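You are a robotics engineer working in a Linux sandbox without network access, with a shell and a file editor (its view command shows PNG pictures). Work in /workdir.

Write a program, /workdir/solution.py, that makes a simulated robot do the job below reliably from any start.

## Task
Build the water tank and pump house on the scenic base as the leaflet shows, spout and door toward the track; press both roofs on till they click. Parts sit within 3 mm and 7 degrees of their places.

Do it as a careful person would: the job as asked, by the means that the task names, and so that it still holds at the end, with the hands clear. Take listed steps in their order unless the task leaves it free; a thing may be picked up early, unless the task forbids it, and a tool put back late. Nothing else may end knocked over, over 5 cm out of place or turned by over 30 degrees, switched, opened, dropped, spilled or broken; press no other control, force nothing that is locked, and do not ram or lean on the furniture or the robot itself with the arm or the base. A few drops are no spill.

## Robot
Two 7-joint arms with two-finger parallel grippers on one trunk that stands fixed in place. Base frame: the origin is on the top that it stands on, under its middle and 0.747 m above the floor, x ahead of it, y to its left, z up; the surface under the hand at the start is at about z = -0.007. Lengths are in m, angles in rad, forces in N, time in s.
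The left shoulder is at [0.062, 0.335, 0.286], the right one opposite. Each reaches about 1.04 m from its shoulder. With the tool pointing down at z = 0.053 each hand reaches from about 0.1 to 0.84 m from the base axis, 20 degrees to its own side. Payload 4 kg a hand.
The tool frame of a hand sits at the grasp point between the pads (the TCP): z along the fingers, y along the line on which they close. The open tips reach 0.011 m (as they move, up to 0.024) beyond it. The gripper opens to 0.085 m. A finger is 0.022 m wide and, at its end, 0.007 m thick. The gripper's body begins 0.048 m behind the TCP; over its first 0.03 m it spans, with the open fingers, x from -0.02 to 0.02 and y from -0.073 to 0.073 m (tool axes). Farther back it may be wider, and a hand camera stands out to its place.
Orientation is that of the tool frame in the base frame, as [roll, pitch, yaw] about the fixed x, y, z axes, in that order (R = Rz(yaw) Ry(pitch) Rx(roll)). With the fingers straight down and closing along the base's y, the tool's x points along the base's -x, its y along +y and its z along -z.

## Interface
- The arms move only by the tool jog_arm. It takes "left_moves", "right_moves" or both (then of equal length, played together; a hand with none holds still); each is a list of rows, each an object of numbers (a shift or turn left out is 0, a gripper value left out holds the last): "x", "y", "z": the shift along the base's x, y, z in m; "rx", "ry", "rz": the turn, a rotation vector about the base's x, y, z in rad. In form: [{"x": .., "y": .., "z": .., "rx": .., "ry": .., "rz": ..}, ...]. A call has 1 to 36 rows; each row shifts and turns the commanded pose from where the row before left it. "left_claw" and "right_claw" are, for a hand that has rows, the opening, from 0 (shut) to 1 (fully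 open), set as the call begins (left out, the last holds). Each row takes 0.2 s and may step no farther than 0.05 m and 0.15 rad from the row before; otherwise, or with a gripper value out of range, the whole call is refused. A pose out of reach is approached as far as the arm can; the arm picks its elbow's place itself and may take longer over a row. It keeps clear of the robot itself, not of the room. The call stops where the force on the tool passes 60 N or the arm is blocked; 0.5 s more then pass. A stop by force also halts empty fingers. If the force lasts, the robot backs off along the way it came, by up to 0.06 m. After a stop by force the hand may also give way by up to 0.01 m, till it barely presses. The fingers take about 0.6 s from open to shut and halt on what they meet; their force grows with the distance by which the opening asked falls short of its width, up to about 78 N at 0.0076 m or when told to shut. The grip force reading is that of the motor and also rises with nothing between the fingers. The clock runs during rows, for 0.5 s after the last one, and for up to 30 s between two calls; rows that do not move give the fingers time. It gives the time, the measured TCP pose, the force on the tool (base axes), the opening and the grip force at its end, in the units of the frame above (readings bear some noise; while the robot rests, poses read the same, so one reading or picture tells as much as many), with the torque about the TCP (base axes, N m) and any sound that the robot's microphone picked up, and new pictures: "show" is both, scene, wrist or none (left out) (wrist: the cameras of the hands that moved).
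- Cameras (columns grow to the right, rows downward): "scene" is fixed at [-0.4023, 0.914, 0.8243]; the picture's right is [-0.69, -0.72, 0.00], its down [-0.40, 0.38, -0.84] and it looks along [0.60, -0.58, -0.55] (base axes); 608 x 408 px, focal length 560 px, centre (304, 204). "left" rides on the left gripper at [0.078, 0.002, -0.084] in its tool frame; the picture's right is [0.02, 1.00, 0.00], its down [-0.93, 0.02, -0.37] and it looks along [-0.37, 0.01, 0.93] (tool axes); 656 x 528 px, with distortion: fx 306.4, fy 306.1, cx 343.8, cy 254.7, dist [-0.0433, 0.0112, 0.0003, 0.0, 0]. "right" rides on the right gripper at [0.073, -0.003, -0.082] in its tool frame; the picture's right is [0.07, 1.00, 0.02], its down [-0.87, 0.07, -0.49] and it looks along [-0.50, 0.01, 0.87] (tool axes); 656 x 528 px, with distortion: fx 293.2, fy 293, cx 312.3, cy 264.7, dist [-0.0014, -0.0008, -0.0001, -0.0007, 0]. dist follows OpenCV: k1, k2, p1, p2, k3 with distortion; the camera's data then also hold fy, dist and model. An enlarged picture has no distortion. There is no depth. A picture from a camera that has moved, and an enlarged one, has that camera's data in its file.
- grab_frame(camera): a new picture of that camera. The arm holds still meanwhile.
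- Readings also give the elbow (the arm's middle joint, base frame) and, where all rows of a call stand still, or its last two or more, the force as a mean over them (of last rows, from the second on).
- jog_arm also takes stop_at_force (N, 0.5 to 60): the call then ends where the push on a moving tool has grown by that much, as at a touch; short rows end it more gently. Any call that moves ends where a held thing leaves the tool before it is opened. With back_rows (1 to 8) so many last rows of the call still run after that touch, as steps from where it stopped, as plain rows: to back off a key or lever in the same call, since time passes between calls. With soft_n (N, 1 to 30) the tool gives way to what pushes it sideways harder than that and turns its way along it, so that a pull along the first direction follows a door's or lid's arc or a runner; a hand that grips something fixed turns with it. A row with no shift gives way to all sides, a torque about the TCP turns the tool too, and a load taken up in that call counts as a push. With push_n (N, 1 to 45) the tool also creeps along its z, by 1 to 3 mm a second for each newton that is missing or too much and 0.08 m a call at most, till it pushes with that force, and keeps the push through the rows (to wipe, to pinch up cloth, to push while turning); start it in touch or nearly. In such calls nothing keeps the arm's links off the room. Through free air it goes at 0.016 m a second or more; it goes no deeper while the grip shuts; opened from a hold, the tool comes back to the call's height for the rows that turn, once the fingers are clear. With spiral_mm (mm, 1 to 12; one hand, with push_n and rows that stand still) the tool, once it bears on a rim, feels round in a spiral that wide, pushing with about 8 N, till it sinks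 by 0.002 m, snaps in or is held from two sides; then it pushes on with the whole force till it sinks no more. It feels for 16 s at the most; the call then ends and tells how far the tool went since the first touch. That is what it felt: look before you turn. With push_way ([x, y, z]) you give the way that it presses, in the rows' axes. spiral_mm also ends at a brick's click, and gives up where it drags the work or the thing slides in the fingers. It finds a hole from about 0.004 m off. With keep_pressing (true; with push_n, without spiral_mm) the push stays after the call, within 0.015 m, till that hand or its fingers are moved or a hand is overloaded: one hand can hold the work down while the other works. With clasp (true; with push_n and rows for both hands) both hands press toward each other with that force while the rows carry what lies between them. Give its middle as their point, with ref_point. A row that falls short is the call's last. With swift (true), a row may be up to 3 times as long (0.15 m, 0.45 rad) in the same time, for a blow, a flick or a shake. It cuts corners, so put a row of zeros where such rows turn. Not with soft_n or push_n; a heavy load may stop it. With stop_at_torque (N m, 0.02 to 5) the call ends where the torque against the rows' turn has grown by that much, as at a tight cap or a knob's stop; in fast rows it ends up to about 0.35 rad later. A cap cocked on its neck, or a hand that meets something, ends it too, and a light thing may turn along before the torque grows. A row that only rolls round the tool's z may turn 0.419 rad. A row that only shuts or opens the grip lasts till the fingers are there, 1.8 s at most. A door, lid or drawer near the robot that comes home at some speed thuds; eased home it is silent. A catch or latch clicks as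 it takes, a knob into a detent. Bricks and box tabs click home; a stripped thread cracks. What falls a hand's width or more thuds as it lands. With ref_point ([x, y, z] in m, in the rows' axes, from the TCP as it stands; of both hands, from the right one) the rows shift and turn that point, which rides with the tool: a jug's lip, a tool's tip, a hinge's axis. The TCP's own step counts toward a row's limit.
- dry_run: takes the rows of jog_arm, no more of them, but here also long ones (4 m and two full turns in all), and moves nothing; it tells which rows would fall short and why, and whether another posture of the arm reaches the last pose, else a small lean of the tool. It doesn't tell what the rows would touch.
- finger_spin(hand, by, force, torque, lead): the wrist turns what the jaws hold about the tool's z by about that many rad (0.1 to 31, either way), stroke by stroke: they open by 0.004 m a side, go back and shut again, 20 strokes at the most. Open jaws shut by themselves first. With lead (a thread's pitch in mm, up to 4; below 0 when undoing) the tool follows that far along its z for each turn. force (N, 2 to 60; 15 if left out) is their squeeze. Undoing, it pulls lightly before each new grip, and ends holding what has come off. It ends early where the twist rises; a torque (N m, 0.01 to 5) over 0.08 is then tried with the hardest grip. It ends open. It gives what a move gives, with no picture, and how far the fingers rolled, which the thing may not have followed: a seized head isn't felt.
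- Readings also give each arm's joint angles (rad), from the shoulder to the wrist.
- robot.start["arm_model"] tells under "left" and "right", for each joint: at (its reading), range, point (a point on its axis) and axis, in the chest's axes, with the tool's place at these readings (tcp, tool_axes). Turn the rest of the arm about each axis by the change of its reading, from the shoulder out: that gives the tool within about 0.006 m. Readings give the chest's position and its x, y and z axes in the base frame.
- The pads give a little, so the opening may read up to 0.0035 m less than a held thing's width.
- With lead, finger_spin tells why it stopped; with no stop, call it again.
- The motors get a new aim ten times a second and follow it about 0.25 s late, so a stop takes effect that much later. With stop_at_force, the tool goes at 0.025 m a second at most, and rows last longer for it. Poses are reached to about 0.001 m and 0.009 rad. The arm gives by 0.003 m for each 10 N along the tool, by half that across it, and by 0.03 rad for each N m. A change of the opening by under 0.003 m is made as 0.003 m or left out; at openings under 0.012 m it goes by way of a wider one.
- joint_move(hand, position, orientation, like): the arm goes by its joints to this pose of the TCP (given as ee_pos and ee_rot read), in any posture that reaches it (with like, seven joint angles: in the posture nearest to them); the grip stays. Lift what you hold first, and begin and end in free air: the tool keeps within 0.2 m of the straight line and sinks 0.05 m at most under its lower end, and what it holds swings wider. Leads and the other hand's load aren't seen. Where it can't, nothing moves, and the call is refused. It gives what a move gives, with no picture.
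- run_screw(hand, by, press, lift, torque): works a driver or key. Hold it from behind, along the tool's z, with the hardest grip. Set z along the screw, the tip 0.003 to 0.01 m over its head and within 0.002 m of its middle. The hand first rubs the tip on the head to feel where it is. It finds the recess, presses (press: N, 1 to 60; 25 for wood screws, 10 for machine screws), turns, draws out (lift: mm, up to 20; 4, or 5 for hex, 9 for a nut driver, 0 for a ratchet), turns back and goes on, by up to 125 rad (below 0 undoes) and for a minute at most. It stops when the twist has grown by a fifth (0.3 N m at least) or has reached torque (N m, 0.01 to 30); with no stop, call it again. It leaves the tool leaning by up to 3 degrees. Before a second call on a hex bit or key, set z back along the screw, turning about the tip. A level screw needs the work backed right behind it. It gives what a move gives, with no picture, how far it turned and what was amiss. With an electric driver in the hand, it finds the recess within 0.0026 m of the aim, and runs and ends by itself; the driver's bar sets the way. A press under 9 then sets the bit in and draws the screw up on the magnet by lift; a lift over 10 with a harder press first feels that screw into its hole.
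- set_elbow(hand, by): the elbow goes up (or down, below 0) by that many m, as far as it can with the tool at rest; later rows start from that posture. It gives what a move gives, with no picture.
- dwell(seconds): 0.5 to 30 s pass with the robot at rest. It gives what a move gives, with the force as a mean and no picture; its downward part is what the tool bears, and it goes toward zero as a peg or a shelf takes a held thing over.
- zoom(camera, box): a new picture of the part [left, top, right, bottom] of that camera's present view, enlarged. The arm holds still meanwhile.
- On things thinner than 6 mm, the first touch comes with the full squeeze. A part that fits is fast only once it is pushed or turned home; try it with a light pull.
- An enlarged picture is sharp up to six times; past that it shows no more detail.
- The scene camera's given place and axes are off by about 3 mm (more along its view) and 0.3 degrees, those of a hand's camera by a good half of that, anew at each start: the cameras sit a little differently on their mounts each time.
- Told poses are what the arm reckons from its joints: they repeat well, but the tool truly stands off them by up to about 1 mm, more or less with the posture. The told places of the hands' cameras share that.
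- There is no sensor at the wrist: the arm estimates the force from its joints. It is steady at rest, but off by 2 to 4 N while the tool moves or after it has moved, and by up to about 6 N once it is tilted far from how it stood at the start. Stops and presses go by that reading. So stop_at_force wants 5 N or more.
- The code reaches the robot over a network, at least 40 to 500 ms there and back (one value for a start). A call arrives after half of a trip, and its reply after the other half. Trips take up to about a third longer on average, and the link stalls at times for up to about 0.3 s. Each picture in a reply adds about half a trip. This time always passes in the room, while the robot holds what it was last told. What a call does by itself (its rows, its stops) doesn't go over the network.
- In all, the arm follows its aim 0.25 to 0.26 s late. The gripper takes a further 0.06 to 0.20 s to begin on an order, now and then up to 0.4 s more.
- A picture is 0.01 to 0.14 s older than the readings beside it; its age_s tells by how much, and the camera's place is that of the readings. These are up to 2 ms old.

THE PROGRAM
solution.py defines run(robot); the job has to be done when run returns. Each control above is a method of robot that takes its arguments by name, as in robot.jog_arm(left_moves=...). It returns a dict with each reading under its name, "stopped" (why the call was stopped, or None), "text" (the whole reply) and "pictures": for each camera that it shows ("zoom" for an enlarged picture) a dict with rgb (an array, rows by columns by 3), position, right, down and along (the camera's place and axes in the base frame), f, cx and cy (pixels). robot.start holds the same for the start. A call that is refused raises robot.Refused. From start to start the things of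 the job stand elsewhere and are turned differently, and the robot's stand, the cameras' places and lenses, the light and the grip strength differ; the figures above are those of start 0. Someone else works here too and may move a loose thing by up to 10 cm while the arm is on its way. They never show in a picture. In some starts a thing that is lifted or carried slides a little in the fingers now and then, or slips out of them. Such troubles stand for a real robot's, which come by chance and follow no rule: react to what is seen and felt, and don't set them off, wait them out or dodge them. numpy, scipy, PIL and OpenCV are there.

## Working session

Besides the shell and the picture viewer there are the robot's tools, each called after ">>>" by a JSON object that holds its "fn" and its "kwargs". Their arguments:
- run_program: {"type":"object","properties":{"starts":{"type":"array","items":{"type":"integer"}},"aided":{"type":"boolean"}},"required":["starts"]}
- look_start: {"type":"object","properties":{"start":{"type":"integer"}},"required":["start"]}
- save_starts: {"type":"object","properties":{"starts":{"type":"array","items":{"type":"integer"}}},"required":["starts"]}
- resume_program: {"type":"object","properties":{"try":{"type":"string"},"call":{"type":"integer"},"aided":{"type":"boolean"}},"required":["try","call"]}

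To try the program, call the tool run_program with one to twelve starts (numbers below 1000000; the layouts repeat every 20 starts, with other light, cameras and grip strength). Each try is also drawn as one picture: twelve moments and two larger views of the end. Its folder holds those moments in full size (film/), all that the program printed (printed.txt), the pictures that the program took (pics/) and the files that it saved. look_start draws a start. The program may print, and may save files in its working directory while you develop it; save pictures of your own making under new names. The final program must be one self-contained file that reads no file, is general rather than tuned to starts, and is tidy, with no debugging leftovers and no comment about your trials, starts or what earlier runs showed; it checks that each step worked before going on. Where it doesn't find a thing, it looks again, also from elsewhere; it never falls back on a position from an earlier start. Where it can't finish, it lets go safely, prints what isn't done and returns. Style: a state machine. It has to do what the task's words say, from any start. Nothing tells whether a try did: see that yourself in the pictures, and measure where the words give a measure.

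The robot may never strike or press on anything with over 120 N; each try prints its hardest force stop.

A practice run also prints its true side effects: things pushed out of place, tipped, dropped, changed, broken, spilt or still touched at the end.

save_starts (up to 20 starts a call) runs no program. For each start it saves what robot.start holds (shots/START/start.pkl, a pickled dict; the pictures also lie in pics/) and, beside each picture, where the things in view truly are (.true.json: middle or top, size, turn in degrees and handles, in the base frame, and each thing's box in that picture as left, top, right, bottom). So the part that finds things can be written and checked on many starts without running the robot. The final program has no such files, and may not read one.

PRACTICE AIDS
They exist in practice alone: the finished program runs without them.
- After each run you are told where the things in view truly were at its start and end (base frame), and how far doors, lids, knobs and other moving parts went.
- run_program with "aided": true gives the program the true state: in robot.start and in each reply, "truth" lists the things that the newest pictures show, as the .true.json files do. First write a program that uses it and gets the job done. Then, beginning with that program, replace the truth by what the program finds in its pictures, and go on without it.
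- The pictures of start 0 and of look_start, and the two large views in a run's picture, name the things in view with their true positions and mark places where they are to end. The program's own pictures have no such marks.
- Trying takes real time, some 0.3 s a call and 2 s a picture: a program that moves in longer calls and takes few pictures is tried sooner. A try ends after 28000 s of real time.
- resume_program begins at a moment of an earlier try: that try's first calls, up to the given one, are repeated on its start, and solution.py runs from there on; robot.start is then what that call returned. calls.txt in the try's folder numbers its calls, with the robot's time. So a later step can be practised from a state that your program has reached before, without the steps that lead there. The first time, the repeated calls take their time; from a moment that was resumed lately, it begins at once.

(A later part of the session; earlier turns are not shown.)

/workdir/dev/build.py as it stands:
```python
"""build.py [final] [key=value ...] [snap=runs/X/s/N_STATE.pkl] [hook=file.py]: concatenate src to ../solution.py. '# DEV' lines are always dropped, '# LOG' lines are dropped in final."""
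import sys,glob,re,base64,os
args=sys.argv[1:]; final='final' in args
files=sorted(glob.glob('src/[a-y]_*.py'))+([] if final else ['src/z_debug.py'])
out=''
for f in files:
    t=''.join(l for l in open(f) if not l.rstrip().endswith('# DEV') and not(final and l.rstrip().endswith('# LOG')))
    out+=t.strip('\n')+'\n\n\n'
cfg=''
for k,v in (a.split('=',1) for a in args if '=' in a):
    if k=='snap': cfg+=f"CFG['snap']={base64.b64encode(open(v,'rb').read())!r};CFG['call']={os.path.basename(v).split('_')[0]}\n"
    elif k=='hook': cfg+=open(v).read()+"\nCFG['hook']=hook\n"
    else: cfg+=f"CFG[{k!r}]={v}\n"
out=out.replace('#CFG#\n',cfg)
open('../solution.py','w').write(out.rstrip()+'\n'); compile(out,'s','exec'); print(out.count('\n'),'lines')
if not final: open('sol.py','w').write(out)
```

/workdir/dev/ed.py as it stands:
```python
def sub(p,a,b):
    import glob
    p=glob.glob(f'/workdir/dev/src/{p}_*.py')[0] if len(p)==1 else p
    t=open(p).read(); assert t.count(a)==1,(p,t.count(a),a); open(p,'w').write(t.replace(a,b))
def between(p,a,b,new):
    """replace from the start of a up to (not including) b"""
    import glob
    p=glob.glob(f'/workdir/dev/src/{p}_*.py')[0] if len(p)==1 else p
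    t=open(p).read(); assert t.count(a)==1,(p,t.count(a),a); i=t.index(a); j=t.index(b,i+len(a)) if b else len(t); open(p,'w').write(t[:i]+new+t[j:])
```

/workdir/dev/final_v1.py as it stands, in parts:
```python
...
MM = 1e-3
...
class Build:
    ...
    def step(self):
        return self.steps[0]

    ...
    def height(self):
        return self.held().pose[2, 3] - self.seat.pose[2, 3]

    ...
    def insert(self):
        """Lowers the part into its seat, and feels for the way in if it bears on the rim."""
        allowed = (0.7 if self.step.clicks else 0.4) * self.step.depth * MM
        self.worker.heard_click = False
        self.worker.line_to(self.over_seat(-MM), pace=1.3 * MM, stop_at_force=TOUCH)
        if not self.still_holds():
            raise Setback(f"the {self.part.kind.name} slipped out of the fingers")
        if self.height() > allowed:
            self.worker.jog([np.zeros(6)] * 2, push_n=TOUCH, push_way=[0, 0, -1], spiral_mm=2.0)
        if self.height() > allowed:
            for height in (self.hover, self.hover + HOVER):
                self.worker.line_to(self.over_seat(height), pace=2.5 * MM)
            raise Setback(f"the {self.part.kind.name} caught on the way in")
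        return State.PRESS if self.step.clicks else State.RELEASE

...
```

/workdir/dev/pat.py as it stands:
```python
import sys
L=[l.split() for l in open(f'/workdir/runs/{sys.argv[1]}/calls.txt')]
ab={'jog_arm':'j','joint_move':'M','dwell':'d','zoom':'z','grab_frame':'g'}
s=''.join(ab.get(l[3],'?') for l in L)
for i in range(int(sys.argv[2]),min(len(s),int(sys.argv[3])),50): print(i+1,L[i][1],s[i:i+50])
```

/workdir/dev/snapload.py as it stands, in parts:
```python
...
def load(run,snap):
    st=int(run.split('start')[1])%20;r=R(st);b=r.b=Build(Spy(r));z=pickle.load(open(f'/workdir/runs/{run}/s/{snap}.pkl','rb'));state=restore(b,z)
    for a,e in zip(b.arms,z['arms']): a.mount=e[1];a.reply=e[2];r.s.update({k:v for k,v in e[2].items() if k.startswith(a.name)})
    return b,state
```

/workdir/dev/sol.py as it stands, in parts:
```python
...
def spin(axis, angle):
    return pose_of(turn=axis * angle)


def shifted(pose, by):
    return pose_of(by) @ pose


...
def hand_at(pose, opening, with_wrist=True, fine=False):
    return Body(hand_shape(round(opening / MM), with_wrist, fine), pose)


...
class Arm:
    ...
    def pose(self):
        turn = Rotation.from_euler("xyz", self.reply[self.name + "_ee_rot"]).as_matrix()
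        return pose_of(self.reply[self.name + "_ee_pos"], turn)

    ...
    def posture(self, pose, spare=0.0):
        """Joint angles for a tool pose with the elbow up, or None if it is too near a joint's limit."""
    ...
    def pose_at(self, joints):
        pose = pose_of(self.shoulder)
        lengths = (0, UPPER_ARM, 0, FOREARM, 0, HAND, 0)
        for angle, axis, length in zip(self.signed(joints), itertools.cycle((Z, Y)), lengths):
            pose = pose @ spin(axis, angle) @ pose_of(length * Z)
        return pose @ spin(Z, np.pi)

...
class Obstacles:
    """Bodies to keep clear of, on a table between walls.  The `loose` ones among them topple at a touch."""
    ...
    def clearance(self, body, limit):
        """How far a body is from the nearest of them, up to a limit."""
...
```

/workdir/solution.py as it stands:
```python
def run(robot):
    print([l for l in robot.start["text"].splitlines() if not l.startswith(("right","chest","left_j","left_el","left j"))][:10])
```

View /tmp/o.png

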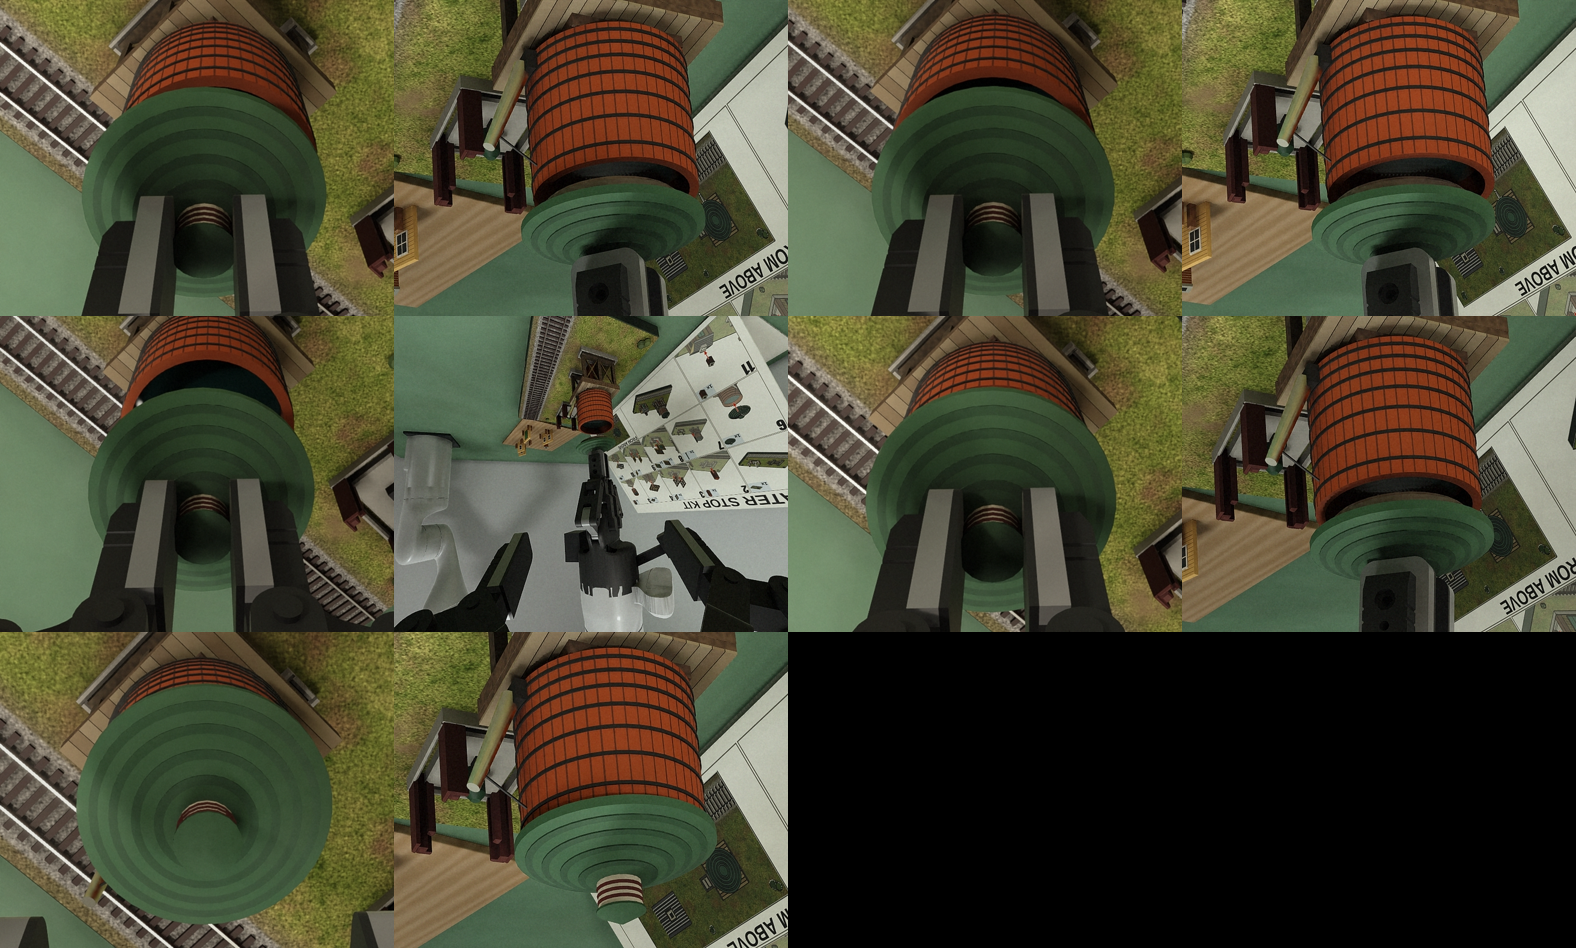

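>>> {"fn": "resume_program", "kwargs": {"try": "035_start5006", "call": 334, "aided": false}}

```text
start 5006: the program ran to its end; ended at 642 s after 0 calls; force stops 0; side effects: tower roof is still touched; picture: runs/038_start5006/film.png
truly, at the start (base frame, m): scenic base middle [0.385, 0.024, 0.023], turned -94.0 degrees; red pipe casing middle [0.356, 0.321, 0.026], turned 124.0 degrees; timber frame middle [0.329, 0.441, 0.027], turned 88.0 degrees; timber frame middle [0.333, 0.368, 0.027], turned 86.0 degrees; tank platform middle [0.431, 0.408, 0.007], turned 4.0 degrees; water tank middle [0.418, 0.295, 0.025], turned 76.0 degrees; white model ladder middle [0.325, 0.25, 0.051], turned -94.0 degrees; door wall middle [0.316, -0.195, 0.018], turned 72.0 degrees; two-window wall middle [0.372, -0.206, 0.018], turned 61.0 degrees; end wall middle [0.301, -0.293, 0.018], turned -125.0 degrees; end wall middle [0.305, -0.332, 0.018], turned 50.0 degrees; brick chimney middle [0.378, -0.283, 0.012], turned 176.0 degrees; round green roof middle [0.442, -0.257, 0.016], turned 21.0 degrees; grey gabled roof middle [0.438, 0.221, 0.013], turned 69.0 degrees; water stop leaflet middle [0.614, 0.004, 0.127], turned -94.0 degrees; pump house parts board middle [0.361, -0.261, 0.005], turned -108.0 degrees
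truly, at the end (base frame, m): scenic base middle [0.385, 0.024, 0.023], turned -94.0 degrees; red pipe casing middle [0.404, 0.086, 0.041], turned 176.0 degrees; timber frame middle [0.402, 0.064, 0.041], turned -94.0 degrees; timber frame middle [0.405, 0.109, 0.041], turned 86.0 degrees; tank platform middle [0.403, 0.087, 0.068], turned -94.0 degrees; water tank middle [0.393, 0.088, 0.094], turned -95.0 degrees; white model ladder middle [0.325, 0.25, 0.051], turned -94.0 degrees; door wall middle [0.316, -0.195, 0.018], turned 72.0 degrees; two-window wall middle [0.372, -0.206, 0.018], turned 61.0 degrees; end wall middle [0.301, -0.293, 0.018], turned -125.0 degrees; end wall middle [0.305, -0.332, 0.018], turned 50.0 degrees; brick chimney middle [0.378, -0.283, 0.012], turned 176.0 degrees; round green roof middle [0.402, 0.087, 0.132], turned 58.0 degrees; grey gabled roof middle [0.439, 0.221, 0.013], turned 69.0 degrees; water stop leaflet middle [0.614, 0.004, 0.127], turned -94.0 degrees; water tank parts board middle [0.377, 0.326, 0.002], turned -94.0 degrees
['t: 641.5', 'left_ee_pos: [0.3429, 0.2194, 0.2642]', 'left_ee_rot: [3.14, 1.002, 1.906]', 'left_force: [0.9, -0.4, 0.0]', 'left_moment: [0.08, 0.02, -0.35]', 'left_width: 0.0848', 'left_grasp_force: 0.0']
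```

```bash
cd /workdir; awk '/^PRESS.*round roof/{c++} c==1' runs/025_start1002/log.txt | head -22 | cut -c1-100
```

```text
PRESS call 343 t=736 real=1397 round roof
    344 jog r [ 0.   0.  -1.3]  -> [361.8 114.9 166.7] F[-1.6 -0.4  4.4] w14.1 g31   
    345 jog r [ 0.   0.  -1.3]  -> [361.9 115.3 166.7] F[-1.8 -0.6  6. ] w14.1 g31   
    346 jog r [ 0.  -0.2 -1.3]  -> [362.  115.3 166.6] F[-2.  -0.9  8.6] w14.1 g31   
    347 jog r [ 0.  -0.2 -1.3]  -> [362.  115.7 166.5] F[-2.1 -1.2 10.5] w14.1 g31   
    348 jog r [ 0.  -0.6 -1.3]  -> [362.3 115.6 166.4] F[-2.3 -1.1 11.7] w14.1 g31   
    349 jog r [-0.2 -0.5 -1.3]  -> [362.2 115.6 166.4] F[-1.8 -1.  13.1] w14.1 g31   
    350 jog r [-0.1 -0.5 -1.3]  -> [362.5 115.5 166.3] F[-3.2 -1.1 15.7] w14.1 g31   
    351 jog r [-0.4 -0.4 -1.3]  -> [362.5 115.3 166.3] F[-3.  -0.4 17.7] w14.1 g31   
    352 jog r [-0.4 -0.2 -1.3]  -> [362.4 115.2 166.4] F[-3.1 -0.6 19.2] w14.1 g31   
    353 jog r [-0.3 -0.1 -1.3]  -> [362.3 115.3 166.3] F[-2.4 -1.1 20.9] w14.1 g31   
    354 jog r [-0.2 -0.2 -1.3]  -> [362.3 115.4 166.3] F[-2.5 -1.2 22.6] w14.1 g31   
    355 jog r [-0.2 -0.3 -1.3]  -> [362.3 115.5 166.2] F[-2.7 -1.4 24.1] w14.1 g31   
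    356 jog r [-0.2 -0.4 -1.3]  -> [362.1 115.4 166.2] F[-1.5 -1.6 25.7] w14.1 g31   
    357 jog r [ 0.  -0.3 -1.3]  -> [362.4 115.3 165.8] F[ 0.8 -0.8 25.4] w14.1 g31   
    358 jog r [-0.3 -0.2 -1.3]  -> [362.1 115.5 165.1] F[ 1.2 -1.  25.4] w14.1 g30   
    359 jog r [ 0.  -0.4 -1.3]  -> [362.1 115.  163.3] F[-0.2  0.1 28.1] w14.1 g30 heard: snap  {'he
    360 jog r [0.  0.  1.4]  -> [362.  114.7 163.2] F[ 0.4  0.9 25.4] w14.1 g30   
    361 jog r [0.  0.  1.4]  -> [361.9 114.7 163.3] F[ 1.1  0.8 23.9] w14.1 g31   
    362 jog r [0.  0.  1.4]  -> [361.9 114.6 163.3] F[ 1.2  1.  21.4] w14.1 g31   
    363 jog r [0.  0.  1.4]  -> [361.8 114.5 163.3] F[ 1.3  1.1 19.7] w14.1 g31   
    364 jog r [0.  0.  1.4]  -> [361.8 114.3 163.4] F[ 1.5  1.5 18.2] w14.1 g30   
```

```bash
cd /workdir; for k in round gabled; do echo $k; grep -h "SUM $k" runs/*/log.txt | grep -o "short [-0-9.]*\( | spiral [-0-9.]*\)\?" | sed 's/short //; s/ | spiral /s/' | sort -n | tr '\n' ' '; echo; done; grep -l "did not click" runs/*/printed.txt; echo others; grep -h "SUM" runs/0[23]*/log.txt | grep -o "short [-0-9.]* | spiral [-0-9.]*" | sed 's/short //; s/ | spiral /s/' | sort -n | tr '\n' ' '
```

```text
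round
-0.4 -0.1 0.2 0.2 0.3 0.4 0.4 0.4 0.5 0.5 0.5 0.6 0.6 0.6 0.6 0.6 0.6 0.6 0.6 0.6 0.6 0.7 0.7 0.7 0.7 0.7 0.7 0.7 0.7 0.7 0.7 0.7 0.7 0.7 0.8 0.8 0.8 0.8 0.8 0.8 0.8 0.8 0.8 0.9 0.9 0.9 0.9 0.9 0.9 0.9 0.9 0.9 0.9 0.9 1.0 1.0 1.0 1.0 1.0 1.0 1.0 1.0 1.1 1.1 1.1 1.1 1.1 1.1 1.1 1.1 1.2 1.2 1.3 1.4 1.4 1.4 1.7 1.8 1.8 1.9 4.5s-0.3 
gabled
0.4 0.5 0.7 0.8 0.8 0.8 0.9 0.9 0.9 0.9 0.9 0.9 0.9 0.9 0.9 1.0 1.0 1.0 1.0 1.0 1.0 1.0 1.1 1.1 1.1 1.1 1.1 1.1 1.1 1.1 1.1 1.1 1.2 1.2 1.2 1.2 1.2 1.2 1.2 1.2 1.2 1.2 1.2 1.2 1.2 1.2 1.3 1.3 1.3 1.3 1.3 1.3 1.3 1.3 1.4 1.4 1.4 1.4 1.4 1.4 1.4 1.4 1.4 1.5 1.5 1.5 1.5 1.5 1.5 1.5 1.6 7.4s7.2 
runs/035_start5006/printed.txt
others
2.8s-0.2 2.8s-0.3 2.8s-0.4 3.0s-0.2 3.0s-0.5 3.1s-0.2 3.2s-0.1 3.2s-0.2 4.1s-0.4 4.3s-0.2 4.4s-0.7 4.5s-0.2 4.5s-0.3 4.6s-0.8 4.7s0.1 4.9s-0.2 5.0s-0.1 5.7s-0.2 7.4s7.2 25.8s-0.2 25.9s-0.3 28.3s-0.5 31.6s-0.7 31.7s-0.3 31.9s-0.2 31.9s-0.2 33.0s0.1 33.2s-0.3 33.9s-0.8 
```

```bash
cd /workdir/dev; python - <<'E'
from ed import *
sub('h',"        allowed = (0.7 if self.step.clicks else 0.4) * self.step.depth * MM\n","        allowed, left_to_press = 0.4 * self.step.depth * MM, 1.5 * MM * self.step.clicks\n")
sub('h',"        if self.height() > allowed:\n            for height","        if self.height() > allowed + left_to_press:\n            for height")
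E
python build.py final; cp ../solution.py final_v2.py; diff final_v1.py final_v2.py
```

```text
2264 lines
2126c2126
<         allowed = (0.7 if self.step.clicks else 0.4) * self.step.depth * MM
---
>         allowed, left_to_press = 0.4 * self.step.depth * MM, 1.5 * MM * self.step.clicks
2133c2133
<         if self.height() > allowed:
---
>         if self.height() > allowed + left_to_press:
```

>>> {"fn": "run_program", "kwargs": {"starts": [6003,6006,6008,6012,6013,6015,6016,6018], "aided": false}}

```text
start 6003: the program ran to its end; ended at 1767 s after 887 calls; force stops 0; side effects: house roof was dropped, not set down; picture: runs/039_start6003/film.png
truly, at the start (base frame, m): scenic base middle [0.388, 0.025, 0.024], turned -78.0 degrees; red pipe casing middle [0.214, 0.413, 0.027], turned 17.0 degrees; timber frame middle [0.233, 0.39, 0.028], turned 103.0 degrees; timber frame middle [0.243, 0.34, 0.028], turned 102.0 degrees; tank platform middle [0.347, 0.444, 0.006], turned -157.0 degrees; water tank middle [0.364, 0.331, 0.026], turned 56.0 degrees; white model ladder middle [0.268, 0.226, 0.052], turned -78.0 degrees; door wall middle [0.4, -0.222, 0.019], turned -29.0 degrees; two-window wall middle [0.35, -0.224, 0.019], turned 171.0 degrees; end wall middle [0.378, -0.304, 0.019], turned 102.0 degrees; end wall middle [0.387, -0.339, 0.019], turned -125.0 degrees; brick chimney middle [0.477, -0.359, 0.013], turned -20.0 degrees; round green roof middle [0.362, 0.253, 0.017], turned 108.0 degrees; grey gabled roof middle [0.471, -0.204, 0.014], turned -152.0 degrees; water stop leaflet middle [0.602, 0.029, 0.128], turned -74.0 degrees; water tank parts board middle [0.296, 0.312, 0.003], turned -78.0 degrees
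truly, at the end (base frame, m): scenic base middle [0.389, 0.025, 0.024], turned -78.0 degrees; red pipe casing middle [0.389, 0.089, 0.041], turned 13.0 degrees; timber frame middle [0.393, 0.067, 0.042], turned -78.0 degrees; timber frame middle [0.384, 0.111, 0.042], turned 102.0 degrees; tank platform middle [0.389, 0.088, 0.069], turned 102.0 degrees; water tank middle [0.38, 0.086, 0.095], turned -78.0 degrees; white model ladder middle [0.397, 0.052, 0.066], turned -77.0 degrees; door wall middle [0.405, -0.045, 0.033], turned 103.0 degrees; two-window wall middle [0.442, -0.038, 0.033], turned -78.0 degrees; end wall middle [0.418, -0.017, 0.033], turned -168.0 degrees; end wall middle [0.429, -0.066, 0.033], turned -168.0 degrees; brick chimney middle [0.477, -0.359, 0.013], turned -20.0 degrees; round green roof middle [0.388, 0.088, 0.129], turned 91.0 degrees; grey gabled roof middle [0.422, -0.05, 0.06], turned -64.0 degrees; pump house parts board middle [0.413, -0.27, 0.006], turned -89.0 degrees; water tank parts board middle [0.295, 0.312, 0.003], turned -78.0 degrees
inspect: there is no clear way
take: the water tank is no longer where it was
inspect: the water tank is not where it seemed to be
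take: stopped in row 2 (left hand): the held thing left the tool; the commanded pose is now the measured one
align: stopped in row 3 (right hand): the held thing left the tool; the commanded pose is now the measured one
inspect: there is no free viewpoint
inspect: there is no free viewpoint
inspect: there is no free viewpoint
inspect: there is no free viewpoint
inspect: there is no free viewpoint
inspect: there is no free viewpoint
inspect: there is no free viewpoint
inspect: there is no free viewpoint
inspect: there is no free viewpoint
Not done: gabled roof, chimney

start 6006: the program ran to its end; ended at 1156 s after 623 calls; force stops 0; side effects: none; picture: runs/039_start6006/film.png
truly, at the start (base frame, m): scenic base middle [0.385, 0.024, 0.023], turned -94.0 degrees; red pipe casing middle [0.356, 0.321, 0.026], turned 124.0 degrees; timber frame middle [0.329, 0.441, 0.027], turned 88.0 degrees; timber frame middle [0.333, 0.368, 0.027], turned 86.0 degrees; tank platform middle [0.431, 0.408, 0.007], turned 4.0 degrees; water tank middle [0.418, 0.295, 0.025], turned 76.0 degrees; white model ladder middle [0.325, 0.25, 0.051], turned -94.0 degrees; door wall middle [0.316, -0.195, 0.018], turned 72.0 degrees; two-window wall middle [0.372, -0.206, 0.018], turned 61.0 degrees; end wall middle [0.301, -0.293, 0.018], turned -125.0 degrees; end wall middle [0.305, -0.332, 0.018], turned 50.0 degrees; brick chimney middle [0.378, -0.283, 0.012], turned 176.0 degrees; round green roof middle [0.442, -0.257, 0.016], turned 21.0 degrees; grey gabled roof middle [0.438, 0.221, 0.013], turned 69.0 degrees; water stop leaflet middle [0.614, 0.004, 0.127], turned -94.0 degrees; pump house parts board middle [0.361, -0.261, 0.005], turned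 -108.0 degrees
truly, at the end (base frame, m): scenic base middle [0.385, 0.024, 0.023], turned -94.0 degrees; red pipe casing middle [0.404, 0.086, 0.041], turned 176.0 degrees; timber frame middle [0.402, 0.064, 0.041], turned -94.0 degrees; timber frame middle [0.405, 0.109, 0.041], turned 86.0 degrees; tank platform middle [0.404, 0.087, 0.069], turned -93.0 degrees; water tank middle [0.396, 0.087, 0.095], turned -93.0 degrees; white model ladder middle [0.401, 0.048, 0.065], turned -94.0 degrees; door wall middle [0.382, -0.049, 0.033], turned 86.0 degrees; two-window wall middle [0.419, -0.052, 0.033], turned 86.0 degrees; end wall middle [0.402, -0.025, 0.033], turned 176.0 degrees; end wall middle [0.399, -0.075, 0.033], turned -4.0 degrees; brick chimney middle [0.401, -0.05, 0.079], turned 176.0 degrees; round green roof middle [0.405, 0.087, 0.129], turned 47.0 degrees; grey gabled roof middle [0.4, -0.05, 0.059], turned -94.0 degrees; water tank parts board middle [0.377, 0.326, 0.002], turned -94.0 degrees; pump house parts board middle [0.36, -0.261, 0.005], turned -108.0 degrees
The water tank and the pump house are built.

start 6008: the program ran to its end; ended at 430 s after 175 calls; force stops 0; side effects: none; picture: runs/039_start6008/film.png
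truly, at the start (base frame, m): scenic base middle [0.35, 0.032, 0.025], turned -87.0 degrees; red pipe casing middle [0.216, 0.331, 0.028], turned 36.0 degrees; timber frame middle [0.253, 0.414, 0.029], turned 93.0 degrees; timber frame middle [0.238, 0.376, 0.029], turned 94.0 degrees; tank platform middle [0.331, 0.41, 0.009], turned 165.0 degrees; water tank middle [0.339, 0.32, 0.027], turned -64.0 degrees; white model ladder middle [0.263, 0.249, 0.052], turned -87.0 degrees; door wall middle [0.295, -0.222, 0.02], turned 156.0 degrees; two-window wall middle [0.349, -0.217, 0.02], turned 90.0 degrees; end wall middle [0.301, -0.304, 0.02], turned -127.0 degrees; end wall middle [0.313, -0.318, 0.02], turned 48.0 degrees; brick chimney middle [0.366, -0.311, 0.014], turned -21.0 degrees; round green roof middle [0.35, 0.254, 0.018], turned 97.0 degrees; grey gabled roof middle [0.401, -0.233, 0.016], turned -47.0 degrees; water tank parts board middle [0.303, 0.329, 0.004], turned -87.0 degrees; water stop leaflet middle [0.566, 0.096, 0.129], turned -82.0 degrees
truly, at the end (base frame, m): scenic base middle [0.35, 0.032, 0.025], turned -87.0 degrees; red pipe casing middle [0.361, 0.094, 0.042], turned -177.0 degrees; timber frame middle [0.253, 0.414, 0.029], turned 93.0 degrees; timber frame middle [0.359, 0.116, 0.042], turned -87.0 degrees; tank platform middle [0.331, 0.41, 0.009], turned 165.0 degrees; water tank middle [0.339, 0.32, 0.027], turned -64.0 degrees; white model ladder middle [0.263, 0.249, 0.052], turned -87.0 degrees; door wall middle [0.295, -0.222, 0.02], turned 156.0 degrees; two-window wall middle [0.349, -0.217, 0.02], turned 90.0 degrees; end wall middle [0.301, -0.304, 0.02], turned -127.0 degrees; end wall middle [0.313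, -0.318, 0.02], turned 48.0 degrees; brick chimney middle [0.366, -0.311, 0.014], turned -21.0 degrees; round green roof middle [0.35, 0.254, 0.018], turned 97.0 degrees; grey gabled roof middle [0.401, -0.233, 0.016], turned -47.0 degrees; water tank parts board middle [0.303, 0.329, 0.004], turned -87.0 degrees; pump house parts board middle [0.347, -0.262, 0.008], turned -94.0 degrees
inspect: there is no clear way
inspect: there is no clear way
inspect: there is no clear way
inspect: there is no clear way
survey: there is no clear way
survey: there is no clear way
survey: there is no clear way
survey: there is no clear way
survey: there is no clear way
survey: there is no clear way
Not done: timber frame, tank platform, water tank, round roof, ladder, door wall, two-window wall, end wall, end wall, gabled roof, chimney

start 6012: the program ran to its end; ended at 1362 s after 702 calls; force stops 0; side effects: none; picture: runs/039_start6012/film.png
truly, at the start (base frame, m): scenic base middle [0.332, -0.063, 0.02], turned -105.0 degrees; red pipe casing middle [0.378, 0.373, 0.018], turned -77.0 degrees; timber frame middle [0.358, 0.331, 0.024], turned 75.0 degrees; timber frame middle [0.345, 0.283, 0.024], turned 75.0 degrees; tank platform middle [0.446, 0.282, 0.005], turned 14.0 degrees; water tank middle [0.401, 0.125, 0.022], turned -68.0 degrees; white model ladder middle [0.316, 0.171, 0.048], turned -105.0 degrees; door wall middle [0.249, -0.264, 0.016], turned -158.0 degrees; two-window wall middle [0.21, -0.262, 0.016], turned -100.0 degrees; end wall middle [0.209, -0.335, 0.016], turned -112.0 degrees; end wall middle [0.186, -0.394, 0.016], turned -49.0 degrees; brick chimney middle [0.232, -0.227, 0.01], turned -83.0 degrees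; round green roof middle [0.423, 0.193, 0.013], turned -179.0 degrees; grey gabled roof middle [0.311, -0.273, 0.011], turned -14.0 degrees; water stop leaflet middle [0.533, -0.083, 0.125], turned -103.0 degrees; water tank parts board middle [0.379, 0.235, 0.0], turned -105.0 degrees
truly, at the end (base frame, m): scenic base middle [0.333, -0.063, 0.02], turned -105.0 degrees; red pipe casing middle [0.361, -0.006, 0.038], turned -104.0 degrees; timber frame middle [0.356, -0.028, 0.038], turned -105.0 degrees; timber frame middle [0.367, 0.014, 0.038], turned 75.0 degrees; tank platform middle [0.362, -0.007, 0.065], turned 76.0 degrees; water tank middle [0.354, -0.005, 0.091], turned -104.0 degrees; white model ladder middle [0.352, -0.043, 0.062], turned -104.0 degrees; door wall middle [0.316, -0.132, 0.03], turned 75.0 degrees; two-window wall middle [0.352, -0.142, 0.03], turned 75.0 degrees; end wall middle [0.34, -0.114, 0.03], turned -15.0 degrees; end wall middle [0.328, -0.161, 0.03], turned 165.0 degrees; brick chimney middle [0.334, -0.137, 0.076], turned -105.0 degrees; round green roof middle [0.363, -0.008, 0.124], turned 143.0 degrees; grey gabled roof middle [0.334, -0.137, 0.056], turned 75.0 degrees; pump house parts board middle [0.242, -0.321, 0.003], turned -110.0 degrees; water tank parts board middle [0.379, 0.235, 0.0], turned -105.0 degrees
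take: the gabled roof is no longer where it was
inspect: the gabled roof is not where it seemed to be
The water tank and the pump house are built.

start 6013: the program ran to its end; ended at 1229 s after 606 calls; force stops 0; side effects: none; picture: runs/039_start6013/film.png
truly, at the start (base frame, m): scenic base middle [0.4, -0.025, 0.023], turned -99.0 degrees; red pipe casing middle [0.351, 0.417, 0.021], turned 136.0 degrees; timber frame middle [0.385, 0.367, 0.027], turned 81.0 degrees; timber frame middle [0.377, 0.319, 0.027], turned 81.0 degrees; tank platform middle [0.494, 0.347, 0.008], turned -95.0 degrees; water tank middle [0.445, 0.283, 0.025], turned 129.0 degrees; white model ladder middle [0.361, 0.208, 0.05], turned -99.0 degrees; door wall middle [0.322, -0.239, 0.019], turned -80.0 degrees; two-window wall middle [0.281, -0.252, 0.019], turned 162.0 degrees; end wall middle [0.285, -0.329, 0.019], turned 180.0 degrees; end wall middle [0.29, -0.371, 0.019], turned 70.0 degrees; brick chimney middle [0.317, -0.349, 0.013], turned -118.0 degrees; round green roof middle [0.455, 0.169, 0.016], turned 69.0 degrees; grey gabled roof middle [0.378, -0.41, 0.012], turned 148.0 degrees; water stop leaflet middle [0.626, 0.015, 0.129], turned -95.0 degrees; water tank parts board middle [0.415, 0.276, 0.003], turned -99.0 degrees
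truly, at the end (base frame, m): scenic base middle [0.4, -0.025, 0.023], turned -99.0 degrees; red pipe casing middle [0.422, 0.032, 0.04], turned 81.0 degrees; timber frame middle [0.42, 0.012, 0.041], turned -99.0 degrees; timber frame middle [0.426, 0.053, 0.041], turned -99.0 degrees; tank platform middle [0.423, 0.032, 0.067], turned -98.0 degrees; water tank middle [0.415, 0.033, 0.092], turned -97.0 degrees; white model ladder middle [0.417, -0.004, 0.064], turned -98.0 degrees; door wall middle [0.392, -0.094, 0.033], turned -98.0 degrees; two-window wall middle [0.427, -0.099, 0.033], turned 82.0 degrees; end wall middle [0.412, -0.074, 0.033], turned 172.0 degrees; end wall middle [0.405, -0.121, 0.033], turned -8.0 degrees; brick chimney middle [0.409, -0.097, 0.077], turned -99.0 degrees; round green roof middle [0.423, 0.032, 0.124], turned 66.0 degrees; grey gabled roof middle [0.409, -0.097, 0.058], turned -99.0 degrees; pump house parts board middle [0.32, -0.298, 0.007], turned -90.0 degrees; water tank parts board middle [0.415, 0.276, 0.003], turned -99.0 degrees
The water tank and the pump house are built.

start 6015: the program ran to its end; ended at 1338 s after 702 calls; force stops 0; side effects: none; picture: runs/039_start6015/film.png
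truly, at the start (base frame, m): scenic base middle [0.31, -0.042, 0.018], turned -91.0 degrees; red pipe casing middle [0.205, 0.26, 0.021], turned -158.0 degrees; timber frame middle [0.242, 0.342, 0.021], turned 89.0 degrees; timber frame middle [0.23, 0.309, 0.021], turned 88.0 degrees; tank platform middle [0.318, 0.332, 0.003], turned -101.0 degrees; water tank middle [0.329, 0.235, 0.019], turned -38.0 degrees; white model ladder middle [0.24, 0.185, 0.044], turned -91.0 degrees; door wall middle [0.251, -0.277, 0.014], turned -19.0 degrees; two-window wall middle [0.221, -0.253, 0.014], turned -164.0 degrees; end wall middle [0.207, -0.316, 0.014], turned 34.0 degrees; end wall middle [0.192, -0.368, 0.014], turned -93.0 degrees; brick chimney middle [0.268, -0.428, 0.008], turned 74.0 degrees; round green roof middle [0.345, 0.15, 0.011], turned -87.0 degrees; grey gabled roof middle [0.316, -0.252, 0.009], turned 21.0 degrees; water stop leaflet middle [0.542, 0.006, 0.124], turned -91.0 degrees; water tank parts board middle [0.284, 0.258, -0.002], turned -91.0 degrees
truly, at the end (base frame, m): scenic base middle [0.31, -0.042, 0.018], turned -91.0 degrees; red pipe casing middle [0.324, 0.016, 0.034], turned -91.0 degrees; timber frame middle [0.324, -0.004, 0.035], turned -91.0 degrees; timber frame middle [0.324, 0.037, 0.035], turned 90.0 degrees; tank platform middle [0.324, 0.017, 0.06], turned -90.0 degrees; water tank middle [0.315, 0.017, 0.085], turned -89.0 degrees; white model ladder middle [0.324, -0.02, 0.057], turned -91.0 degrees; door wall middle [0.311, -0.11, 0.027], turned -91.0 degrees; end wall middle [0.329, -0.088, 0.027], turned 179.0 degrees; end wall middle [0.329, -0.134, 0.027], turned 179.0 degrees; brick chimney middle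 [0.329, -0.111, 0.07], turned -180.0 degrees; round green roof middle [0.324, 0.017, 0.116], turned -100.0 degrees; grey gabled roof middle [0.329, -0.111, 0.052], turned 89.0 degrees; pump house parts board middle [0.24, -0.318, 0.001], turned -115.0 degrees; water tank parts board middle [0.284, 0.258, -0.002], turned -91.0 degrees
viewpoint: there is no clear way
take: stopped in row 2 (right hand): the held thing left the tool; the commanded pose is now the measured one
inspect: the end wall is not where it seemed to be
The water tank and the pump house are built.

start 6016: the program ran to its end; ended at 1276 s after 606 calls; force stops 0; side effects: none; picture: runs/039_start6016/film.png
truly, at the start (base frame, m): scenic base middle [0.329, -0.028, 0.019], turned -93.0 degrees; red pipe casing middle [0.209, 0.275, 0.016], turned 116.0 degrees; timber frame middle [0.278, 0.357, 0.022], turned 87.0 degrees; timber frame middle [0.292, 0.287, 0.022], turned 97.0 degrees; tank platform middle [0.366, 0.346, 0.004], turned 112.0 degrees; water tank middle [0.367, 0.269, 0.02], turned -106.0 degrees; white model ladder middle [0.27, 0.203, 0.045], turned -93.0 degrees; door wall middle [0.262, -0.247, 0.015], turned 44.0 degrees; two-window wall middle [0.214, -0.258, 0.015], turned -27.0 degrees; end wall middle [0.233, -0.304, 0.015], turned -110.0 degrees; end wall middle [0.246, -0.367, 0.015], turned -126.0 degrees; brick chimney middle [0.238, -0.221, 0.009], turned 89.0 degrees; round green roof middle [0.386, 0.197, 0.012], turned 24.0 degrees; grey gabled roof middle [0.326, -0.275, 0.01], turned 162.0 degrees; water stop leaflet middle [0.535, -0.125, 0.125], turned -89.0 degrees; water tank parts board middle [0.315, 0.273, 0.0],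 turned -93.0 degrees
truly, at the end (base frame, m): scenic base middle [0.329, -0.028, 0.019], turned -93.0 degrees; red pipe casing middle [0.345, 0.029, 0.035], turned -93.0 degrees; timber frame middle [0.344, 0.009, 0.035], turned -93.0 degrees; timber frame middle [0.346, 0.049, 0.035], turned 87.0 degrees; tank platform middle [0.345, 0.028, 0.06], turned 87.0 degrees; water tank middle [0.337, 0.029, 0.085], turned -93.0 degrees; white model ladder middle [0.343, -0.006, 0.058], turned -93.0 degrees; door wall middle [0.327, -0.094, 0.028], turned -93.0 degrees; end wall middle [0.343, -0.118, 0.028], turned -3.0 degrees; brick chimney middle [0.344, -0.095, 0.07], turned -3.0 degrees; round green roof middle [0.345, 0.028, 0.115], turned 0.0 degrees; grey gabled roof middle [0.344, -0.095, 0.052], turned -93.0 degrees; pump house parts board middle [0.273, -0.3, 0.003], turned -87.0 degrees; water tank parts board middle [0.315, 0.273, 0.0], turned -93.0 degrees; water stop leaflet middle [0.535, -0.125, 0.125], turned -89.0 degrees
viewpoint: there is no clear way
The water tank and the pump house are built.

start 6018: the program ran to its end; ended at 1201 s after 624 calls; force stops 1, the hardest at 60 N; side effects: none; picture: runs/039_start6018/film.png
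truly, at the start (base frame, m): scenic base middle [0.362, 0.032, 0.019], turned -83.0 degrees; red pipe casing middle [0.236, 0.32, 0.023], turned -76.0 degrees; timber frame middle [0.237, 0.408, 0.023], turned 97.0 degrees; timber frame middle [0.243, 0.358, 0.023], turned 97.0 degrees; tank platform middle [0.347, 0.421, 0.003], turned -79.0 degrees; water tank middle [0.367, 0.233, 0.021], turned -36.0 degrees; white model ladder middle [0.259, 0.24, 0.048], turned -83.0 degrees; door wall middle [0.322, -0.221, 0.015], turned -23.0 degrees; two-window wall middle [0.383, -0.207, 0.015], turned 80.0 degrees; end wall middle [0.342, -0.311, 0.015], turned 174.0 degrees; end wall middle [0.329, -0.349, 0.015], turned 118.0 degrees; brick chimney middle [0.414, -0.345, 0.008], turned 70.0 degrees; round green roof middle [0.333, 0.321, 0.012], turned -47.0 degrees; grey gabled roof middle [0.434, -0.18, 0.01], turned -84.0 degrees; water stop leaflet middle [0.58, 0.156, 0.123], turned -81.0 degrees; pump house parts board middle [0.38, -0.264, 0.002], turned -84.0 degrees
truly, at the end (base frame, m): scenic base middle [0.362, 0.032, 0.019], turned -83.0 degrees; red pipe casing middle [0.369, 0.096, 0.037], turned -82.0 degrees; timber frame middle [0.371, 0.074, 0.037], turned -83.0 degrees; timber frame middle [0.365, 0.119, 0.037], turned -83.0 degrees; tank platform middle [0.368, 0.096, 0.065], turned -82.0 degrees; water tank middle [0.359, 0.095, 0.092], turned -82.0 degrees; white model ladder middle [0.373, 0.058, 0.062], turned -82.0 degrees; door wall middle [0.373, -0.041, 0.029], turned 97.0 degrees; two-window wall middle [0.411, -0.036, 0.029], turned 97.0 degrees; end wall middle [0.389, -0.014, 0.029], turned -172.0 degrees; end wall middle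 [0.395, -0.063, 0.029], turned -173.0 degrees; brick chimney middle [0.391, -0.039, 0.076], turned 97.0 degrees; round green roof middle [0.368, 0.096, 0.126], turned -81.0 degrees; grey gabled roof middle [0.392, -0.039, 0.056], turned -83.0 degrees; pump house parts board middle [0.38, -0.264, 0.002], turned -84.0 degrees; water tank parts board middle [0.294, 0.325, -0.002], turned -83.0 degrees
viewpoint: there is no clear way
viewpoint: there is no clear way
take: stopped in row 2 (right hand): the held thing left the tool; the commanded pose is now the measured one
The water tank and the pump house are built.
```

```bash
cd /workdir; grep -n -B12 -A6 -m1 "^RECOVER" runs/034_start2008/log.txt | cut -c1-170; python dev/pat.py 039_start6008 100 200; cat dev/snapload.py; ls runs/039_start6008/pics | tail -4
```

```text
152-RELEASE call 154 t=348 real=826 timber frame
153-    155 jog l  left_claw=0.67 -> [360.9 108.7  74.1] F[1.7 0.1 0.8] w56.9 g0   
154-    156 jog l [  1.4 -22.9  38.7]  -> [362.4  85.2 112.5] F[1.  0.  0.5] w56.9 g0   
155-CHECK call 156 t=351 real=830 timber frame
156-    157 jog l  left_claw=0.67 -> [362.2  85.6 112.3] F[1.1 0.  0.5] w56.9 g0   
157-  m61 register tank footings g1 p61+1 q=0.68 moved [0.1 0.  0. ] [ 0.  0. -0.] 
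158-  m62 register tank footings g1 p62+1 q=0.66 moved [ 0.5 -0.8 -0.7] [-0. -0. -0.] 
159-  m63 sight timber frame g1 p61+2 q=0.67 0.67 0.67 0.67 moved [ 0.5  0.4 -0.1] [-0.3 -0.1 -0.2] err [0.1 0.5 0.7] yaw 0.3 tilt 0/0
160-  # check q0.67 [ 0.5  0.4 -0.1] 0.3
161-SUM timber frame | l c3.5 w52+12 z39 o4 t30 | miss 1.6 | short 0.1 | check q0.67 [ 0.5  0.4 -0.1] 0.3
162-CHOOSE call 160 t=352 real=835 timber frame
163-INSPECT call 160 t=352 real=835 timber frame
164:RECOVER call 160 t=352 real=835 timber frame
165-    162 jog l [ 0.   0.  88.5]  -> [361.4  85.3 201.4] F[0.8 0.1 0.4] w56.9 g0   
166-CHOOSE call 162 t=360 real=839 timber frame
167-INSPECT call 162 t=360 real=839 timber frame
168-    163 joi r   -> [ 308.7 -287.7  200.9] F[ 1.6  0.9 -1.3] w85.2 g0   
169-    164 joi r   -> [ 360.3 -359.9  280.1] F[ 0.9  1.2 -1.7] w85.2 g0   
170-    165 jog l  left_claw=1.00 -> [361.4  85.3 201. ] F[0.8 0.1 0.5] w85.2 g0   
101 255.6 djjMjMddzzjdzzjjjjjdzzMjMdzMdzzMdzjjjjdjjMMMjddzzj
151 376.6 dzzjjjjjdzzdjjdddddddddMM
from mock import *
def load(run,snap):
    st=int(run.split('start')[1])%20;r=R(st);b=r.b=Build(Spy(r));z=pickle.load(open(f'/workdir/runs/{run}/s/{snap}.pkl','rb'));state=restore(b,z)
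    for a,e in zip(b.arms,z['arms']): a.mount=e[1];a.reply=e[2];r.s.update({k:v for k,v in e[2].items() if k.startswith(a.name)})
    return b,state
187_zoom.json
187_zoom.png
188_zoom.json
188_zoom.png
```

```bash
cd /workdir; python - <<'E'
from PIL import Image
a=Image.open('runs/039_start6008/film.png').crop((0,600,1280,1000));b=Image.open('runs/039_start6003/film.png').crop((0,600,1280,1000))
im=Image.new('RGB',(1280,800));im.paste(a,(0,0));im.paste(b,(0,400));im.save('/tmp/o.png')
E
```

```text
(no output)
```

View /tmp/o.png

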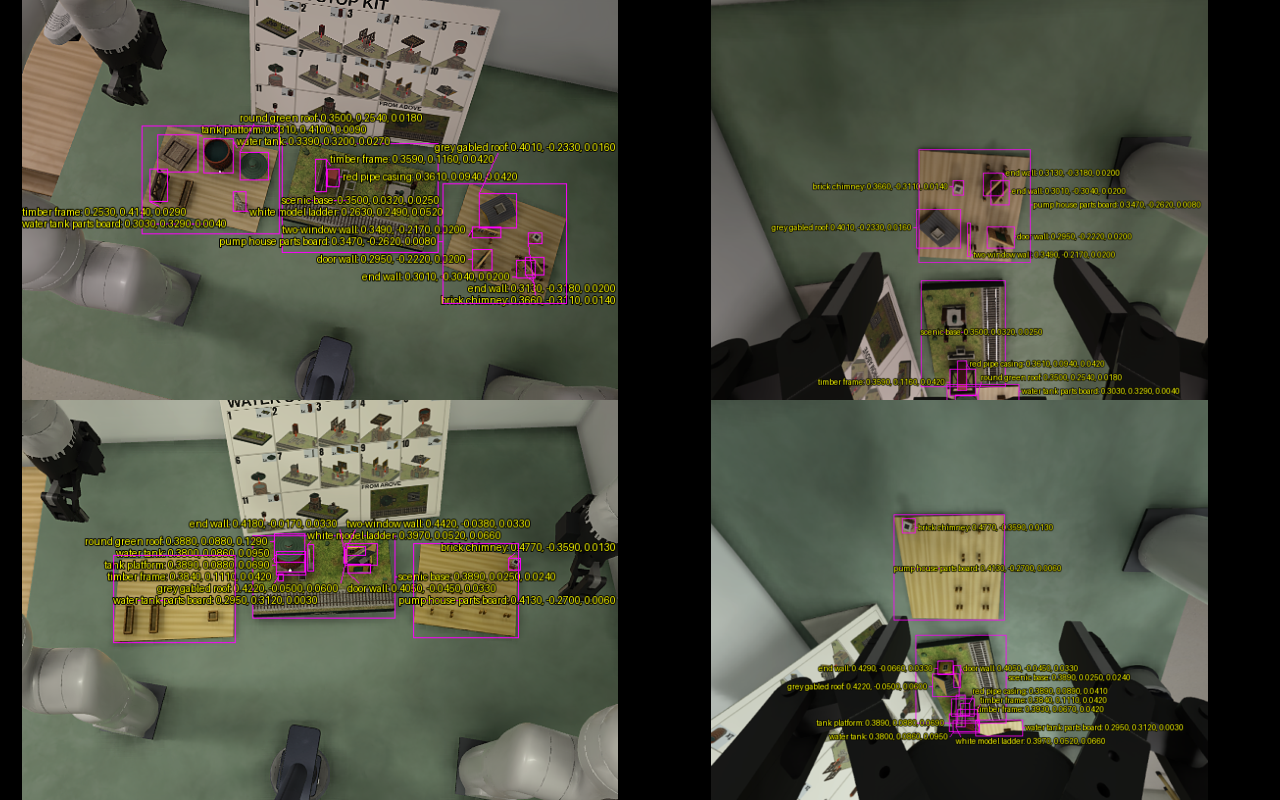

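```bash
cd /workdir/dev; python pat.py 039_start6003 640 900; cat > /tmp/a.py <<'E'
from snapload import *
b,_=load('034_start2008','160_INSPECT');L,R_=b.arms
print(L.pose[:3,3]*1e3,L.pose[:3,2]*10,R_.pose[:3,3]*1e3,R_.pose[:3,2]*10,R_.joints)
O=Obstacles([L.hand])
for up in (0,.015,.03,.06,.09): print(up,round(O.clearance(hand_at(shifted(R_.pose,up*Z),R_.opening),.2)*1e3),round(Obstacles([hand_at(shifted(L.pose,up*Z),L.opening,fine=True)]).clearance(hand_at(R_.pose,R_.opening),.2)*1e3))
goal=shifted(spin(Z, np.pi / 2) @ DOWN, (0.36, -0.36, 0.28))
print([round(O.clearance(hand_at(R_.pose_at(j),R_.opening),.2)*1e3) for j in np.linspace(R_.joints,R_.posture(goal),12)])
E
./py /tmp/a.py
```

```text
641 1268.1 MdzjjjjdjMMddzzjdjMMdzzzzMdzzzzMdzzzzMjMdzzzzMdzzz
691 1367.6 zMdzzzzMMdzzzzMdzzzzMdzzzzMMdzMdzdMdzdjMdzdjMdzzzz
741 1469.2 MdzzzzMdzzzzMMdzzzzMdzzzzMdzzzzMdzzzzMdzzzzMdzzzzM
791 1589.1 dzMdzdMdzMdzdMdzMdzdMdzMdzdMdzzzzMdzzzzMdzzzzMdzzz
841 1650.4 zMdzzzzMdzzzzMMdzzzzMdzzzzMdzzzzMdzMdzdMdzMdzdM
[362.3  85.6 112.4] [-0.3  5.1 -8.6] [195.3 -38.2 210.5] [ 3.2  2.4 -9.2] [ 1.3 -0.  -0.1  2.3  0.5  0.6  2. ]
0 66 66
0.015 64 66
0.03 62 61
0.06 65 63
0.09 64 64
[65, 53, 21, 1, 12, -17, -11, 22, 74, 80, 99, 164]
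```

```bash
cd /workdir; cat > dev/zp.py <<'E'
"""zp.py RUN lo hi [cols]: montage of the zoom pictures of calls lo..hi -> /tmp/o.png"""
import glob,sys
from PIL import Image
r='/workdir/runs/'+sys.argv[1];lo,hi=int(sys.argv[2]),int(sys.argv[3]);n=int(sys.argv[4]) if len(sys.argv)>4 else 3
Z=[int(l.split()[0]) for l in open(r+'/calls.txt') if l.split()[3]=='zoom']
sel=[(z,p) for z,p in zip(Z,sorted(glob.glob(r+'/pics/*_zoom.png'),key=lambda p:int(p.split('/')[-1].split('_')[0]))) if lo<=z<=hi]
print([(z,p.split('/')[-1][:-9]) for z,p in sel])
W,H=394,316;im=Image.new('RGB',(W*n,H*-(-len(sel)//n)))
for k,(z,p) in enumerate(sel): im.paste(Image.open(p).resize((W,H)),(k%n*W,k//n*H))
im.save('/tmp/o.png')
E
python dev/zp.py 039_start6003 719 735 4
```

```text
[(720, '772'), (723, '775'), (727, '779'), (732, '784')]
```

View /tmp/o.png

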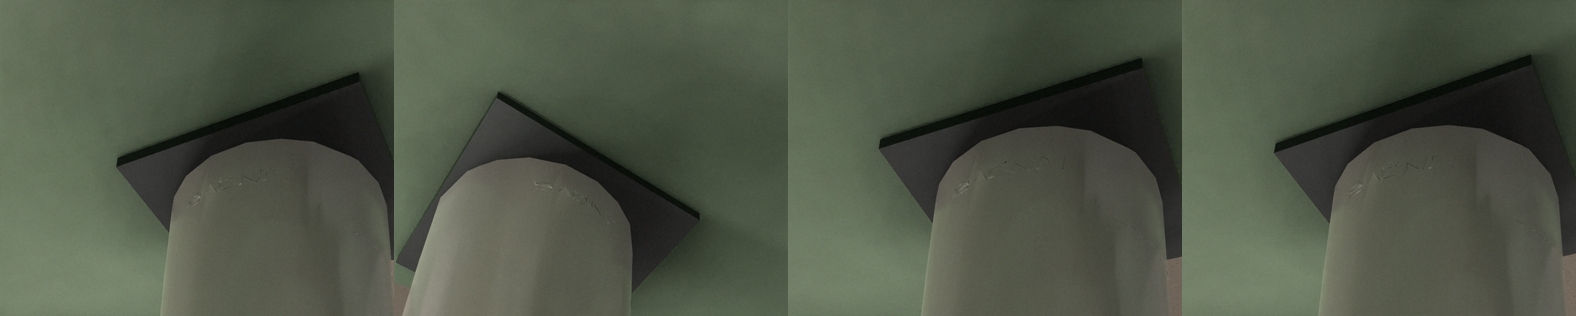

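```bash
cd /workdir; python dev/zp.py 039_start6003 660 678 4; cat runs/039_start6003/pics/772_zoom.json | tr -d ' \n' | cut -c1-600
```

```text
[(662, '712'), (663, '713'), (664, '714'), (665, '715'), (668, '718'), (669, '719'), (670, '720'), (671, '721'), (674, '724'), (675, '725'), (676, '726'), (677, '727')]
{"position":[0.2918,-0.4263,0.224],"right":[-0.4528,-0.8899,-0.0548],"down":[-0.4888,0.1964,0.85],"along":[-0.7457,0.4117,-0.5239],"f":1278.6,"cx":346.4,"cy":594.4,"age_s":0.028}
```

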